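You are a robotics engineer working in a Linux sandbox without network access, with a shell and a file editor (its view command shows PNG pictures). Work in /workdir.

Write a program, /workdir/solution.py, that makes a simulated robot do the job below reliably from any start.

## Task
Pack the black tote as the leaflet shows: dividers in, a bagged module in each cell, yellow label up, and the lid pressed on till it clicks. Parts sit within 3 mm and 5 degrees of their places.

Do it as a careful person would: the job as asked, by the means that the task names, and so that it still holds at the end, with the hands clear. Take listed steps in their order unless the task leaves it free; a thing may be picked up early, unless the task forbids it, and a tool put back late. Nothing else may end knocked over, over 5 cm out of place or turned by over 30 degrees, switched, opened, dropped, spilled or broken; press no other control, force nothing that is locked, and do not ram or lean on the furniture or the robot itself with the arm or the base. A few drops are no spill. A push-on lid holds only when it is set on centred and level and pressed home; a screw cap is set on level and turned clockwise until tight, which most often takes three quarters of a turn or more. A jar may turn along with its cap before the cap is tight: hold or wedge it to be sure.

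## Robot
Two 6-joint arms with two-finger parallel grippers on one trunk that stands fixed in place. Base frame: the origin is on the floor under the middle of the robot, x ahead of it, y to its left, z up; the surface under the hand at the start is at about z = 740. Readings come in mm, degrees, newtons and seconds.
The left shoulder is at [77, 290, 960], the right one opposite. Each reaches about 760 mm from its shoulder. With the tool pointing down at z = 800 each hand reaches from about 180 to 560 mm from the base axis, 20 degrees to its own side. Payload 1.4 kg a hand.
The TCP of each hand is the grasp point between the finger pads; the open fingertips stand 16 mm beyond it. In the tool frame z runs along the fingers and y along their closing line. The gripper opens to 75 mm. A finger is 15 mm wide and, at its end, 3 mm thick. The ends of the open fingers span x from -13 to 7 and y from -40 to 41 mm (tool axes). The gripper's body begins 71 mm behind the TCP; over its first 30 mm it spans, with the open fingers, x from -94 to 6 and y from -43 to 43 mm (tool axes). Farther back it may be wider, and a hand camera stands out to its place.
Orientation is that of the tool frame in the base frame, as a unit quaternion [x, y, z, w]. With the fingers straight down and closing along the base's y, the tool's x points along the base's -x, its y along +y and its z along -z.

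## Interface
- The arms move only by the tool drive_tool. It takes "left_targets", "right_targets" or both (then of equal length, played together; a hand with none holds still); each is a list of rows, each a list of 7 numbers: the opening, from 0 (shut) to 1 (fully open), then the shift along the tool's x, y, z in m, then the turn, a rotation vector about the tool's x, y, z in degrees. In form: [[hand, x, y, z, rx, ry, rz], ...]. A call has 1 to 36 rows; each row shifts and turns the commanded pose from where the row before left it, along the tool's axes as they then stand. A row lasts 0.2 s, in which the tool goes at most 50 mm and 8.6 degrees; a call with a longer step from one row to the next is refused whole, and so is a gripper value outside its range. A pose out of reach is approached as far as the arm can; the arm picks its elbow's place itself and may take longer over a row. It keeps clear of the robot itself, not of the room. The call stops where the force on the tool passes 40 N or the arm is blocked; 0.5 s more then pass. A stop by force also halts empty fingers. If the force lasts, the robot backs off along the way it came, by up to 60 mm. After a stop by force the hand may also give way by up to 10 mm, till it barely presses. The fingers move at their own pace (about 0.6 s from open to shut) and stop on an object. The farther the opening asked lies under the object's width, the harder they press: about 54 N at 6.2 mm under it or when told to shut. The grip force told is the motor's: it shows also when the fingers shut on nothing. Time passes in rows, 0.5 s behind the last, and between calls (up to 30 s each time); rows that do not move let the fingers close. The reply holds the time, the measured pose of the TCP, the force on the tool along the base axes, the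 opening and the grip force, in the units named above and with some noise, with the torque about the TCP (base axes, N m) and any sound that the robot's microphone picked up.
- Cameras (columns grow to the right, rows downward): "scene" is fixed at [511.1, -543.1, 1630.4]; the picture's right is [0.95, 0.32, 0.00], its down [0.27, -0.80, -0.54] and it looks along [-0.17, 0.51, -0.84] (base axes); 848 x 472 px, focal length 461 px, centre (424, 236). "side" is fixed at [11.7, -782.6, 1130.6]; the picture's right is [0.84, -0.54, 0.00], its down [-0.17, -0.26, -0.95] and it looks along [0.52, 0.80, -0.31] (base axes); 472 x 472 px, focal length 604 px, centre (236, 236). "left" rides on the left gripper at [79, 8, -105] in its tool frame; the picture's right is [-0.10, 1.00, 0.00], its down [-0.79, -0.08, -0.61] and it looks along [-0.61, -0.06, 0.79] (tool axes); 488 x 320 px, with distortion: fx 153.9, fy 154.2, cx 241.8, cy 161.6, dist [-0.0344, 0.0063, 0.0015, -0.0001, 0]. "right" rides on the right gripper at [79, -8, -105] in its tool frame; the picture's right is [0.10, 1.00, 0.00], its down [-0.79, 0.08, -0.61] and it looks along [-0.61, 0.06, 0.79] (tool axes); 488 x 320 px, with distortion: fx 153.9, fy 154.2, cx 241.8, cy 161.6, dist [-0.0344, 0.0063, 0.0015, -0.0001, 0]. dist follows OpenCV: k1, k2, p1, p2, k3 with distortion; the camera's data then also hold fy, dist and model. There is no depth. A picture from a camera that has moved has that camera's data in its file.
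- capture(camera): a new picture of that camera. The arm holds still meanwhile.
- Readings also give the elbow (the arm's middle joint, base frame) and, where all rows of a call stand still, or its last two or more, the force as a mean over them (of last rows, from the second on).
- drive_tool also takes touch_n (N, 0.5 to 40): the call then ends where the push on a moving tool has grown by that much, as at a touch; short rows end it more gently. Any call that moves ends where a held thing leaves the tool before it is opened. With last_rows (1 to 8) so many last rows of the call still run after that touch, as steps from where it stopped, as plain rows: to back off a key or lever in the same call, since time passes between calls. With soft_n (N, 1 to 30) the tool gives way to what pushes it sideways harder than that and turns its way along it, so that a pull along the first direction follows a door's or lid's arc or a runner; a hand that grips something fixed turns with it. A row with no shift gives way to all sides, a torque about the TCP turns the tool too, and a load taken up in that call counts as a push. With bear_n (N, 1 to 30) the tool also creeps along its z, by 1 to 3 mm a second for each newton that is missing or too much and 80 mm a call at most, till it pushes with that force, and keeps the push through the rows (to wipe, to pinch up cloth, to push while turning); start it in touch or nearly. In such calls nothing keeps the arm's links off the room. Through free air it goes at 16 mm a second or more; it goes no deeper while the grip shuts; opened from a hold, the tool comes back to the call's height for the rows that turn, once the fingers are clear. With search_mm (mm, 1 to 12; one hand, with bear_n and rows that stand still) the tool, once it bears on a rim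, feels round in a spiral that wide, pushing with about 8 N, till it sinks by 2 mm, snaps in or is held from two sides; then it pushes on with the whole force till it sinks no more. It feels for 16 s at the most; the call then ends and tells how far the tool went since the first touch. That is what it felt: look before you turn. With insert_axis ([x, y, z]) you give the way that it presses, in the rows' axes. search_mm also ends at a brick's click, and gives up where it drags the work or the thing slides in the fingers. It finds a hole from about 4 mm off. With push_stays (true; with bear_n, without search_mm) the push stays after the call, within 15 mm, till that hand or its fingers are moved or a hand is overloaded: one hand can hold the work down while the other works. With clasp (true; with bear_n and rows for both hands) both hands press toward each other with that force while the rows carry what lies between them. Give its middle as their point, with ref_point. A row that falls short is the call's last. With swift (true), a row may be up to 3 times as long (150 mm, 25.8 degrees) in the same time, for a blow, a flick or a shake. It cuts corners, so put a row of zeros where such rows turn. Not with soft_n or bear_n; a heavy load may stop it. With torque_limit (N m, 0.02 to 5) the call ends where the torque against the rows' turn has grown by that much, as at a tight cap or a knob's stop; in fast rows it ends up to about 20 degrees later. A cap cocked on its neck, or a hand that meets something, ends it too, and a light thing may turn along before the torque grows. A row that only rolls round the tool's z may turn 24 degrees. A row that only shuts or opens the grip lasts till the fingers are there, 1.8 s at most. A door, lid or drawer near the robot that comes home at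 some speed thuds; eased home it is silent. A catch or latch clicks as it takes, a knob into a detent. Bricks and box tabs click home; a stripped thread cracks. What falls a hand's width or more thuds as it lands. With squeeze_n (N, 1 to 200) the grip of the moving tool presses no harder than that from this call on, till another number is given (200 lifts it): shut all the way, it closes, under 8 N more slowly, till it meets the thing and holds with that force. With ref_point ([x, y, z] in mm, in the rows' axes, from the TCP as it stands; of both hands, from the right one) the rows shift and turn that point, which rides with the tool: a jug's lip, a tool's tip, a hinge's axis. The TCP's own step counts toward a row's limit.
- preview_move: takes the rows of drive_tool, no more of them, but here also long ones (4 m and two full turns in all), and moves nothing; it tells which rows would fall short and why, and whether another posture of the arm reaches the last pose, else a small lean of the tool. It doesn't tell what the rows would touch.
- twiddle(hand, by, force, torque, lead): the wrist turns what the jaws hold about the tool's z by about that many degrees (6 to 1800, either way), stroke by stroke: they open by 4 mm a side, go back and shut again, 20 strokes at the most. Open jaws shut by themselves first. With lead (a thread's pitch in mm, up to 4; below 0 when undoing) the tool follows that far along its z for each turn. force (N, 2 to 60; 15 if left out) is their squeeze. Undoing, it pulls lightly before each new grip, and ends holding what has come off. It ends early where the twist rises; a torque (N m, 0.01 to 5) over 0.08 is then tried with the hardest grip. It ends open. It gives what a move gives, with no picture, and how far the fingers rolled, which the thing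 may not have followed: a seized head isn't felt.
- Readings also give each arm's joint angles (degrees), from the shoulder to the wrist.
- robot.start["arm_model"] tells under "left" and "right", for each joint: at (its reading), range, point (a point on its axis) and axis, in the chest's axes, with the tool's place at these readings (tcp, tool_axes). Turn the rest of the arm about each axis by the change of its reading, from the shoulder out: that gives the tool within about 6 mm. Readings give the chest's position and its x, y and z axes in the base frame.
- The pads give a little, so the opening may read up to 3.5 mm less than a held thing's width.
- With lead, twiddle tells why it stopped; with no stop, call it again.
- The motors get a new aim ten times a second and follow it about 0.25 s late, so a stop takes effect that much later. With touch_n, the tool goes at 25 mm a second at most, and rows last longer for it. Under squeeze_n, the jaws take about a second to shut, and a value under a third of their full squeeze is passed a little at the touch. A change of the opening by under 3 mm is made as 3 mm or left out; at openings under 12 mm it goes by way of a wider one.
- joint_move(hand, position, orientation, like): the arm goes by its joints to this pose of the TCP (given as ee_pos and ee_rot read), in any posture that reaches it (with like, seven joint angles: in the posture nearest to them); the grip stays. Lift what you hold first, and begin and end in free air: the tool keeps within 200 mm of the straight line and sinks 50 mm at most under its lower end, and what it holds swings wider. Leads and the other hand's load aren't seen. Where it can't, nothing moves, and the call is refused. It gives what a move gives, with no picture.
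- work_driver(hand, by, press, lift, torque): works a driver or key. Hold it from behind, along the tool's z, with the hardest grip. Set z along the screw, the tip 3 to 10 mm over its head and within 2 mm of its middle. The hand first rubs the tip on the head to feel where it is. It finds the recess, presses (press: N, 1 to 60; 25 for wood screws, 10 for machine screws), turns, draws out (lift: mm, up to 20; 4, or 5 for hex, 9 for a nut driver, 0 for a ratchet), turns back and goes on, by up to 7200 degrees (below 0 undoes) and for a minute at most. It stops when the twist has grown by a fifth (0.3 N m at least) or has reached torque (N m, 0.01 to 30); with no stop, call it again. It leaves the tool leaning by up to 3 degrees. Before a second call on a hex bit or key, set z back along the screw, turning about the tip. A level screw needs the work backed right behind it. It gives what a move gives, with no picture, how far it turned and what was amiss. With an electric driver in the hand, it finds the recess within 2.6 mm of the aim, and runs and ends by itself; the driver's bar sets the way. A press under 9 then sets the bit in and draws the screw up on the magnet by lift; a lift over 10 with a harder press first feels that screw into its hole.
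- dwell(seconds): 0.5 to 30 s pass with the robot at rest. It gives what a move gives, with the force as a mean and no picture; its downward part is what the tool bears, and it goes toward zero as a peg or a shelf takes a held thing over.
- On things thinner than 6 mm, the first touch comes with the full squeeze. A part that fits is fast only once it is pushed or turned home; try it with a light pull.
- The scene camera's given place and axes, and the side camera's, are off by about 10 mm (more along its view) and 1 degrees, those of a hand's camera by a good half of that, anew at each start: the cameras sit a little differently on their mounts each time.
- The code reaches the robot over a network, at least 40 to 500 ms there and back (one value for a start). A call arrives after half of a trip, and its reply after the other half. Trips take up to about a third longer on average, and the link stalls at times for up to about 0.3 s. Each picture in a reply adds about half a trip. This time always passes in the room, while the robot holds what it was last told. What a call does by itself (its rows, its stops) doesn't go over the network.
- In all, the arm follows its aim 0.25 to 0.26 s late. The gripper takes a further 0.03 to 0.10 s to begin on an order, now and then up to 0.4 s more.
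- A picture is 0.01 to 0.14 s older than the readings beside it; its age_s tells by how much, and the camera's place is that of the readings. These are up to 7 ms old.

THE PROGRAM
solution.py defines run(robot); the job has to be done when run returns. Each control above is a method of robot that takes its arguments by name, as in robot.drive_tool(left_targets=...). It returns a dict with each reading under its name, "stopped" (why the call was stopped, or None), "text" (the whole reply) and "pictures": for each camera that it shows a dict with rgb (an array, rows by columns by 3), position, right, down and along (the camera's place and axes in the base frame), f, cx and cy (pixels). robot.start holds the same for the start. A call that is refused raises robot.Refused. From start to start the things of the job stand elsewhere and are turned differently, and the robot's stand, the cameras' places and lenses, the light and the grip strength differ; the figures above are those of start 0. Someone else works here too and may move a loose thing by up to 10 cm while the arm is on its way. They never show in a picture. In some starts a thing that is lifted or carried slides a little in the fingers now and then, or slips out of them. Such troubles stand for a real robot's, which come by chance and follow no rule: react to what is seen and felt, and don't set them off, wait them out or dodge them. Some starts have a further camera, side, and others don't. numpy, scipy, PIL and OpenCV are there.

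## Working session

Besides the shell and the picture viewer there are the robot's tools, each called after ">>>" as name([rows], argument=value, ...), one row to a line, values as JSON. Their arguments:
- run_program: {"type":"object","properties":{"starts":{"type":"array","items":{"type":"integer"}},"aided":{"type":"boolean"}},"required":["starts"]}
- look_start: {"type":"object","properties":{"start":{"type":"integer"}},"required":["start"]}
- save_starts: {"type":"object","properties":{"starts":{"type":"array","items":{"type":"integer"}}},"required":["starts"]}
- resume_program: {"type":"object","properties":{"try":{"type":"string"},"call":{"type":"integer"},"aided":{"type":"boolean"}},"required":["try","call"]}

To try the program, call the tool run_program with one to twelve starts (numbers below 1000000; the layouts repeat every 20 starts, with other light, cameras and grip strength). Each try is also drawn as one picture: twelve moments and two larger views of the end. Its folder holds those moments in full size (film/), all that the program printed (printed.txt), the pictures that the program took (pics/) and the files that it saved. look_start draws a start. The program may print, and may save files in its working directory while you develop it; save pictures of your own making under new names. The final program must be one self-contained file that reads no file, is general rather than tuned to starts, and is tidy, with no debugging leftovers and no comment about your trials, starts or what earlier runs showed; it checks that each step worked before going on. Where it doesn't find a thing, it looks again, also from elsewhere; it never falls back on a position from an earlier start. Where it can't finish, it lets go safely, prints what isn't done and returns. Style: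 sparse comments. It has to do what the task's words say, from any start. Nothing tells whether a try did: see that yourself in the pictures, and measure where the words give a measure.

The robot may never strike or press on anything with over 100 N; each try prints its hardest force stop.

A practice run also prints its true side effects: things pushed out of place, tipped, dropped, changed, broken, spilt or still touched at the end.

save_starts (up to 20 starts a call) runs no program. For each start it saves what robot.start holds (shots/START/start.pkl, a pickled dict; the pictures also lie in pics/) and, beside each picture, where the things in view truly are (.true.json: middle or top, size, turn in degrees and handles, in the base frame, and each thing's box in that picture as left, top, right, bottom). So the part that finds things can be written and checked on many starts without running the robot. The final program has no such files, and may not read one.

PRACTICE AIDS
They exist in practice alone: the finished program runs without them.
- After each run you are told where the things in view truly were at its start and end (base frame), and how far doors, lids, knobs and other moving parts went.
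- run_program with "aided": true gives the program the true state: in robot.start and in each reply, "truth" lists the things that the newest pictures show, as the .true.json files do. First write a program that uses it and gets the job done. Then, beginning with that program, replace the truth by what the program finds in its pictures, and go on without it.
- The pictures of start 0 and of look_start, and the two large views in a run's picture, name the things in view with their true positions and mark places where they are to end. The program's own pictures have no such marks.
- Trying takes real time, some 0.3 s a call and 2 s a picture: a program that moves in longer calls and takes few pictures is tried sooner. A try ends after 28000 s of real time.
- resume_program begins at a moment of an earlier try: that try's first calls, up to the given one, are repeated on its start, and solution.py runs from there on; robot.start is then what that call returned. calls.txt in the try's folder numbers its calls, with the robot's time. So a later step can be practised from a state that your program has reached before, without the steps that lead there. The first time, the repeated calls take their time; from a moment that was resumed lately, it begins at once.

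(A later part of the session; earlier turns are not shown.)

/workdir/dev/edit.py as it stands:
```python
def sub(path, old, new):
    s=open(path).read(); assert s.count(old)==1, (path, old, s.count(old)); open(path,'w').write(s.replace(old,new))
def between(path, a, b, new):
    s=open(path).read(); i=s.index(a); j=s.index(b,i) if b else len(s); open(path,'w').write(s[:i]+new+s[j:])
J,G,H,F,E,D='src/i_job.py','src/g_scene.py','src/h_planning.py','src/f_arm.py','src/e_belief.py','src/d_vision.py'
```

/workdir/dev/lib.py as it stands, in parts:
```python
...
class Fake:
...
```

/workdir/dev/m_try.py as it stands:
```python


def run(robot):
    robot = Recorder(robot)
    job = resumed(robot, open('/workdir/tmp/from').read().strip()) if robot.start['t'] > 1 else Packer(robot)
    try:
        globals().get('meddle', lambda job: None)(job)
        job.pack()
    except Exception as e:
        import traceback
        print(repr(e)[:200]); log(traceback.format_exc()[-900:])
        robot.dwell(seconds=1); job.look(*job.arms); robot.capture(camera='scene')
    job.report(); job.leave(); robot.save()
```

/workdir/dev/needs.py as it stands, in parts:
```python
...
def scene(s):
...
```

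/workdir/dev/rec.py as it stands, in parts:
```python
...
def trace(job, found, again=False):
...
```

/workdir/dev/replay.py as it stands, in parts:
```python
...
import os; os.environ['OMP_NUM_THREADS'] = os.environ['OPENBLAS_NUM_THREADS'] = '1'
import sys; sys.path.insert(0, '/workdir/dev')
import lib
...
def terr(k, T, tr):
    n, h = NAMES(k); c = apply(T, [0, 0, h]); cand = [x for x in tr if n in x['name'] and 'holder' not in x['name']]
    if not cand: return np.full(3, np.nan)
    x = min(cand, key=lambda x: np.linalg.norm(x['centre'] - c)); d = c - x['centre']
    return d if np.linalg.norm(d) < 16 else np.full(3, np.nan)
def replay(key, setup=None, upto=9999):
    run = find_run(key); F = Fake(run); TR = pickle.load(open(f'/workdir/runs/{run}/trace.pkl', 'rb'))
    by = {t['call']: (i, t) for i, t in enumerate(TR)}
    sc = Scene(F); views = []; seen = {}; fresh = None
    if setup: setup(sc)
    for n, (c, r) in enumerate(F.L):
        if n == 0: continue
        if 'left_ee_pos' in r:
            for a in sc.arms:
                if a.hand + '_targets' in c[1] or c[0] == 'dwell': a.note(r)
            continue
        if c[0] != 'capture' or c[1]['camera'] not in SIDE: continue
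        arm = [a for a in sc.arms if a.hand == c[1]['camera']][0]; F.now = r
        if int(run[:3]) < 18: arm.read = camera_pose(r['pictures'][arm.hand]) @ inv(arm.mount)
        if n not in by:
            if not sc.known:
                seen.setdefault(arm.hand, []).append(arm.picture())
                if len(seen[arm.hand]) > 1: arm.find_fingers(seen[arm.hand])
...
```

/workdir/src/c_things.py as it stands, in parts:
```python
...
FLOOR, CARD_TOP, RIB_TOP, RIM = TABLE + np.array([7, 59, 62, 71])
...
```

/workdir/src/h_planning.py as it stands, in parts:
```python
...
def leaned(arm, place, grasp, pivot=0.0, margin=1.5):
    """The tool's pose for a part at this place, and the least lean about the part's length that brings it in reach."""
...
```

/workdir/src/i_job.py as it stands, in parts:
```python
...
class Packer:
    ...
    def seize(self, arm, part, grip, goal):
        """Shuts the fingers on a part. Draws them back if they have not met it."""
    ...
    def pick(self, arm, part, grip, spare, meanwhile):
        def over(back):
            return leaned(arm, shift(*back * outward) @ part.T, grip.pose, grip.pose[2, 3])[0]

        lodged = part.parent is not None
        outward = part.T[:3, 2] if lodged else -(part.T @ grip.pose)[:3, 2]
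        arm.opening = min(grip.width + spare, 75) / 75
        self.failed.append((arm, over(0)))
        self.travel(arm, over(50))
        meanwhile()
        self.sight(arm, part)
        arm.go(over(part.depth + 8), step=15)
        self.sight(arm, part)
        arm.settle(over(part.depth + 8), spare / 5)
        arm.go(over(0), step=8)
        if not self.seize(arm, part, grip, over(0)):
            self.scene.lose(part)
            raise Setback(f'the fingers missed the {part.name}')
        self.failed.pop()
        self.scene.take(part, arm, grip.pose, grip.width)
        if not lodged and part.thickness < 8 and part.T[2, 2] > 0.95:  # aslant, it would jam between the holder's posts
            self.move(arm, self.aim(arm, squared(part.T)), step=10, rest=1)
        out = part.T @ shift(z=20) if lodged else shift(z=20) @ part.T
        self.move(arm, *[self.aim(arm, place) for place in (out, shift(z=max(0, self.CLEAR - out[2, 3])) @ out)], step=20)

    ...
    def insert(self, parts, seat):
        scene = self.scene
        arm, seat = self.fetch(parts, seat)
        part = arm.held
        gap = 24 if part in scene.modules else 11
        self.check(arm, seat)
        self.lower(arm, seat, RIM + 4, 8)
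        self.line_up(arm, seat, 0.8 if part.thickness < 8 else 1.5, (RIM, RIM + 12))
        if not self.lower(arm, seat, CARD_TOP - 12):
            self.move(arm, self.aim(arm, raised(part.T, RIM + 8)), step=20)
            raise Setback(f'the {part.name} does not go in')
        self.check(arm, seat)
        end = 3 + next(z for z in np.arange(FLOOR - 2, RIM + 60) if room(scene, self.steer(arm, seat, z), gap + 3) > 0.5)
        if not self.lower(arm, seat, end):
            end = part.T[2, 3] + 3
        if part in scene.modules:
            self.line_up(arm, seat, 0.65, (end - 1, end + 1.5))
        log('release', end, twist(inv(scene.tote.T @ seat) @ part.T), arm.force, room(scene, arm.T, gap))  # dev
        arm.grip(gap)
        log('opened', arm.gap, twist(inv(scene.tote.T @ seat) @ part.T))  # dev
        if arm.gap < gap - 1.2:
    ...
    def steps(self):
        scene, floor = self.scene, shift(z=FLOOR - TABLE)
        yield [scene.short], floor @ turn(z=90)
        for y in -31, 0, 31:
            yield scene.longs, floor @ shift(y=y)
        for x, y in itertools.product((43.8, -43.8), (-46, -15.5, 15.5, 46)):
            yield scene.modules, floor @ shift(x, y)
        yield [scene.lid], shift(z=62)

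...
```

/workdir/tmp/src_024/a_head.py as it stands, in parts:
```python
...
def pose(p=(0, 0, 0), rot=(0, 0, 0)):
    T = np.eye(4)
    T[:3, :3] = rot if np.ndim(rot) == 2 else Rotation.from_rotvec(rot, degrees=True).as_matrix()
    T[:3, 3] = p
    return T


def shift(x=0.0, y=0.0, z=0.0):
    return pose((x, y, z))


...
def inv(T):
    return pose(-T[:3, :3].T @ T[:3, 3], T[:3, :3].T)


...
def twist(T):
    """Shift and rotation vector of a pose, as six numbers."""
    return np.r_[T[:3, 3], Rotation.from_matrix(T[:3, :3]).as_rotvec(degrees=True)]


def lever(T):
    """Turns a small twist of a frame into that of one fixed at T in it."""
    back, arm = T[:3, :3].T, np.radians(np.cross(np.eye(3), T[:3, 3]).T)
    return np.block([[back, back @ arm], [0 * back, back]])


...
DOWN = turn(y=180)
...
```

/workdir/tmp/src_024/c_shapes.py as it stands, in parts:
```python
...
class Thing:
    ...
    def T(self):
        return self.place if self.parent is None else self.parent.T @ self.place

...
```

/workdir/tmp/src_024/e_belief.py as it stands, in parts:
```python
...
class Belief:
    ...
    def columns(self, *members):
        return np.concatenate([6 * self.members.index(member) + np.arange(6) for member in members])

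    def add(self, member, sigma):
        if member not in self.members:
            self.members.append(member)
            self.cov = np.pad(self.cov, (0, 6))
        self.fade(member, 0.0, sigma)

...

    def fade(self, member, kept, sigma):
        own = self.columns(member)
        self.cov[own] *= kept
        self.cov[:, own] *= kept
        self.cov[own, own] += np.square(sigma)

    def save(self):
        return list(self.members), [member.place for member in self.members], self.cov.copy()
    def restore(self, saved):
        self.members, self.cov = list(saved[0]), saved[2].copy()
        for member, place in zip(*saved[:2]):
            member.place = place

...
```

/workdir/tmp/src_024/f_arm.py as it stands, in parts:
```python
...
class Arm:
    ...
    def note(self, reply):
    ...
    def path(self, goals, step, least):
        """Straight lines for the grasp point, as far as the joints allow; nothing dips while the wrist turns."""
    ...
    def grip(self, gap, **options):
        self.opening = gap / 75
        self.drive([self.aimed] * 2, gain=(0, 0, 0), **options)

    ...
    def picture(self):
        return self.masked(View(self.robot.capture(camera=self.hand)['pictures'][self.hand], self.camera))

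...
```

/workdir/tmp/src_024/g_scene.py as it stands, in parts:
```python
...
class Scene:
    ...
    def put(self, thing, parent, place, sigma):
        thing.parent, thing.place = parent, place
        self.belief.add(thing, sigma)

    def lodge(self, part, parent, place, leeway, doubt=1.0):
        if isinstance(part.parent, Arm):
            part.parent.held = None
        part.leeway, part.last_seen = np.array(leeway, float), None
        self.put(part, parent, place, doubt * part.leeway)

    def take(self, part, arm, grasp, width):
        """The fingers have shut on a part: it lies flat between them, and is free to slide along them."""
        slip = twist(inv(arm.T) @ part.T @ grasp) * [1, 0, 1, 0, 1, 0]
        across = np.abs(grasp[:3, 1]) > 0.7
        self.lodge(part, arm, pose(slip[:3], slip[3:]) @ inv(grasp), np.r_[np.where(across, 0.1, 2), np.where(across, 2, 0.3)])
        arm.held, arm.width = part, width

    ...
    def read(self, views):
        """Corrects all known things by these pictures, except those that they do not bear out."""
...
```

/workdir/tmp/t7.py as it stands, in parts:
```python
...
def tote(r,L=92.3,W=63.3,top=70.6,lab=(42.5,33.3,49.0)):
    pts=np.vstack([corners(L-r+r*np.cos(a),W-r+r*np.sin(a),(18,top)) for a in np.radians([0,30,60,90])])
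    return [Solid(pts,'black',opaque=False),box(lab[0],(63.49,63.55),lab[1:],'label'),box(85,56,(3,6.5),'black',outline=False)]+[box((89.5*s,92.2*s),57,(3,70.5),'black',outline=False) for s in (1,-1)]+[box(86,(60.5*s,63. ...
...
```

```bash
cd /workdir && cp -r src tmp/src_030 && PYTHONPATH=dev python3 - <<'E'
from edit import *
sub(E,'''    def fade(self, member, kept, sigma):
        own = self.columns(member)
        self.cov[own] *= kept
        self.cov[:, own] *= kept
        self.cov[own, own] += np.square(sigma)
''','''    def fade(self, member, kept, sigma):
        """Keeps a share of what is known and adds doubt: six spreads, or a matrix with one twist in each column."""
        own, root = self.columns(member), np.diag(sigma) if np.ndim(sigma) == 1 else sigma
        self.cov[own] *= kept
        self.cov[:, own] *= kept
        self.cov[np.ix_(own, own)] += root @ root.T
''')
E
cat > dev/t_tilt.py <<'E'
"""t_tilt.py sigma run:look ...: replays the looks at one held module with that freedom of tilt about the pads"""
import sys; sys.path.insert(0,'/workdir/dev')
from replay import *
S=float(sys.argv[1]); out=[]
for key in sys.argv[2:]:
    run,i=key.split(':'); i=int(i); F=Fake(run); TR=pickle.load(open(f'/workdir/runs/{run}/trace.pkl','rb'))
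    if TR[i]['call']==TR[i-1]['call']+1: i-=1
    sc,arm,v=restore(F,TR[i]); m=arm.held; line=[]
    for a in sc.arms: sc.belief.add(a.camera,[.3,.3,.5,.1,.1,.1]); sc.belief.add(a.shoulder,[2,2,2,.2,.3,.2]); sc.belief.add(a.offsets,[.3]*6)
    sc.put(sc.nest,None,sc.nest.T,[.3,.3,0,0,0,.1])
    sc.lodge(m,arm,m.place,lever(shift(z=-10)@m.place)@np.diag([2,.1,2,S,2,S])); arm.held=m
    n=TR[i]['call']; views=[]; tr=[]
    while len(line)<5 and n<len(F.L):
        c,r=F.L[n]; n+=1
        if 'left_ee_pos' in r:
            for a in sc.arms:
                if a.hand+'_targets' in c[1] or c[0]=='dwell': a.note(r)
            if arm.gap>23: break
            continue
        F.now=r; views.append([a for a in sc.arms if a.hand==c[1]['camera']][0].picture()); tr+=r['truth']
        if len(views)<2: continue
        found=sc.read(views); t=min([x for x in tr if 'module' in x['name']],key=lambda x:np.linalg.norm(x['centre']-m.centre))
        e=terr(9,m.T,tr)-terr(1,sc.tote.T,tr); line.append((m.T[2,3]-FLOOR,np.degrees(np.arccos(m.T[2,2])),t['tilt'],e[0],np.degrees(np.arcsin(m.place[1,2])),*found[m])); views=[]; tr=[]
    print(key[4:],S,' '.join('[h%.0f e%.1f t%d dx%+.1f i%+.1f %d/%d]'%x for x in line),flush=True)
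E
A="030_start77:147 030_start66:157 024_start9:53 030_start69:51 030_start77:191 024_start9:225"; B="030_start77:101 030_start69:101 030_start66:67 030_start66:129 030_start69:131"
time (python3 dev/t_tilt.py 3 $A $B > tmp/s1.txt & python3 dev/t_tilt.py 1 $A $B > tmp/s2.txt; wait); cat tmp/s1.txt tmp/s2.txt
```

```text
start77:147 3.0 [h77 e4.0 t11 dx-2.0 i+4.6 75/108] [h68 e4.7 t12 dx-2.5 i+4.7 82/112] [h86 e4.7 t11 dx-2.3 i+4.7 78/111] [h65 e4.4 t10 dx-2.4 i+4.8 64/115] [h87 e5.5 t11 dx-1.4 i+4.9 74/107]
start66:157 3.0 [h82 e4.0 t9 dx-0.3 i+3.8 109/136] [h69 e4.2 t8 dx-0.2 i+4.0 106/127] [h85 e3.7 t7 dx+0.2 i+4.4 107/135] [h66 e3.8 t6 dx-0.0 i+4.6 113/129] [h38 e3.8 t6 dx+0.0 i+4.5 68/81]
start9:53 3.0 [h80 e3.1 t8 dx+0.2 i-3.5 120/123] [h70 e4.5 t8 dx+0.4 i-4.6 127/129] [h40 e4.3 t7 dx+0.4 i-5.0 99/104] [h17 e4.7 t5 dx-0.8 i-5.0 94/96] [h21 e4.6 t5 dx+0.1 i-4.9 90/95]
start69:51 3.0 [h76 e2.2 t3 dx-1.6 i+2.4 119/143] [h68 e2.0 t3 dx-1.4 i+2.4 113/136] [h34 e4.0 t4 dx-1.8 i+2.6 80/115] [h22 e3.4 t3 dx-2.2 i+2.6 47/58] [h21 e3.1 t3 dx-1.6 i+2.5 45/58]
start77:191 3.0 [h81 e1.4 t2 dx-0.4 i+1.8 108/114] [h68 e1.8 t2 dx+0.0 i+1.9 112/117] [h40 e2.1 t2 dx-0.1 i+1.9 54/61] [h23 e2.2 t2 dx+0.4 i+1.8 27/29] [h24 e0.9 t1 dx-0.0 i+1.8 36/37]
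start9:225 3.0 [h85 e3.9 t4 dx+0.9 i-1.5 109/116] [h68 e2.7 t3 dx+1.2 i-1.6 111/113] [h38 e1.5 t2 dx+1.1 i-1.6 81/83] [h21 e1.4 t2 dx+1.4 i-1.6 74/74] [h21 e1.3 t1 dx+1.4 i-1.5 73/74]
start77:101 3.0 [h86 e0.7 t0 dx+0.6 i+0.8 94/98] [h63 e1.3 t0 dx+1.3 i+1.0 103/115] [h41 e0.6 t0 dx+0.9 i+0.8 102/108] [h24 e0.8 t0 dx+0.5 i+0.7 103/108]
start69:101 3.0 [h69 e2.1 t2 dx+0.7 i+0.0 126/130] [h72 e0.1 t0 dx+0.7 i-0.0 129/133] [h40 e0.4 t1 dx+1.8 i-0.0 63/66] [h18 e0.4 t1 dx+1.5 i-0.0 24/25] [h23 e0.1 t0 dx+1.6 i-0.0 36/36]
start66:67 3.0 [h84 e1.6 t2 dx-1.0 i+0.9 115/124] [h69 e1.3 t1 dx-0.9 i+1.0 121/125] [h38 e1.0 t1 dx-0.4 i+1.0 73/83] [h7 e0.9 t1 dx-0.7 i+1.0 21/24] [h8 e0.9 t1 dx-0.1 i+0.9 25/28]
start66:129 3.0 [h83 e1.4 t1 dx+1.3 i-1.3 91/104] [h67 e1.4 t1 dx+1.1 i-1.7 98/101] [h65 e2.0 t1 dx+0.6 i-1.9 95/98] [h41 e1.9 t1 dx+0.7 i-1.9 64/72] [h19 e2.0 t1 dx+0.7 i-1.8 59/66]
start69:131 3.0 [h79 e1.0 t1 dx+0.6 i+0.0 94/97] [h69 e0.4 t0 dx+0.6 i-0.2 100/102] [h41 e0.3 t1 dx+1.3 i-0.1 68/72] [h12 e0.1 t0 dx+1.3 i-0.1 57/60]
start77:147 1.0 [h76 e0.6 t11 dx-4.4 i+0.1 51/105] [h68 e0.4 t12 dx-4.7 i+0.3 63/119] [h85 e0.8 t11 dx-4.5 i+0.4 62/115] [h64 e0.2 t10 dx-4.7 i+0.5 51/109] [h87 e1.2 t11 dx-3.7 i+0.5 62/103]
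start66:157 1.0 [h82 e0.6 t9 dx-2.1 i+0.3 92/124] [h68 e0.8 t8 dx-1.9 i+0.6 102/138] [h85 e0.2 t7 dx-1.7 i+0.6 100/132] [h66 e0.0 t6 dx-2.0 i+0.7 97/146] [h37 e0.1 t6 dx-1.9 i+0.7 74/105]
start9:53 1.0 [h79 e0.9 t8 dx+1.3 i-0.6 114/143] [h69 e0.9 t8 dx+1.8 i-1.0 121/139] [h40 e0.8 t7 dx+1.9 i-1.3 103/118] [h16 e1.4 t5 dx+0.7 i-1.4 103/107] [h20 e1.3 t5 dx+1.5 i-1.5 106/108]
start69:51 1.0 [h76 e0.8 t3 dx-0.9 i+0.6 107/145] [h68 e0.4 t3 dx-0.9 i+0.8 107/135] [h34 e2.2 t4 dx-1.2 i+1.1 64/82] [h22 e1.5 t3 dx-1.5 i+1.3 44/58] [h21 e1.4 t3 dx-1.0 i+1.3 45/59]
start77:191 1.0 [h81 e0.4 t2 dx-0.8 i+0.8 106/116] [h68 e1.0 t2 dx-0.3 i+1.0 111/116] [h40 e1.4 t2 dx-0.4 i+1.1 53/60] [h23 e1.5 t2 dx+0.1 i+1.1 27/30] [h25 e0.2 t1 dx-0.3 i+1.1 34/35]
start9:225 1.0 [h85 e2.7 t4 dx+0.4 i-0.2 94/103] [h68 e1.6 t3 dx+0.7 i-0.5 113/116] [h38 e0.6 t2 dx+0.7 i-0.7 84/85] [h21 e0.7 t2 dx+1.1 i-0.8 79/79] [h21 e0.7 t1 dx+1.1 i-0.9 78/80]
start77:101 1.0 [h86 e0.2 t0 dx+0.8 i+0.2 96/100] [h63 e0.7 t0 dx+1.5 i+0.4 101/118] [h41 e0.3 t0 dx+1.0 i+0.4 102/107] [h24 e0.5 t0 dx+0.6 i+0.4 101/104]
start69:101 1.0 [h69 e2.1 t2 dx+0.8 i+0.0 127/131] [h72 e0.1 t0 dx+0.7 i-0.0 129/133] [h40 e0.4 t1 dx+1.8 i-0.0 63/66] [h18 e0.4 t1 dx+1.5 i-0.0 24/25] [h23 e0.1 t0 dx+1.6 i-0.0 36/36]
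start66:67 1.0 [h84 e1.3 t2 dx-1.2 i+0.5 115/122] [h69 e1.0 t1 dx-1.1 i+0.7 120/125] [h38 e0.7 t1 dx-0.6 i+0.7 73/83] [h7 e0.6 t1 dx-0.9 i+0.7 21/24] [h8 e0.7 t1 dx-0.3 i+0.7 25/27]
start66:129 1.0 [h83 e0.5 t1 dx+0.8 i-0.3 89/102] [h67 e0.4 t1 dx+0.7 i-0.7 97/101] [h65 e1.0 t1 dx+0.1 i-0.9 98/101] [h41 e0.9 t1 dx+0.3 i-0.9 65/73] [h19 e1.1 t1 dx+0.3 i-0.9 60/68]
start69:131 1.0 [h79 e0.9 t1 dx+0.7 i-0.0 93/96] [h69 e0.3 t0 dx+0.5 i-0.1 102/104] [h41 e0.3 t1 dx+1.3 i-0.1 68/72] [h12 e0.1 t0 dx+1.3 i-0.1 56/60]
real	3m28.504s
user	6m48.372s
sys	0m2.790s
```

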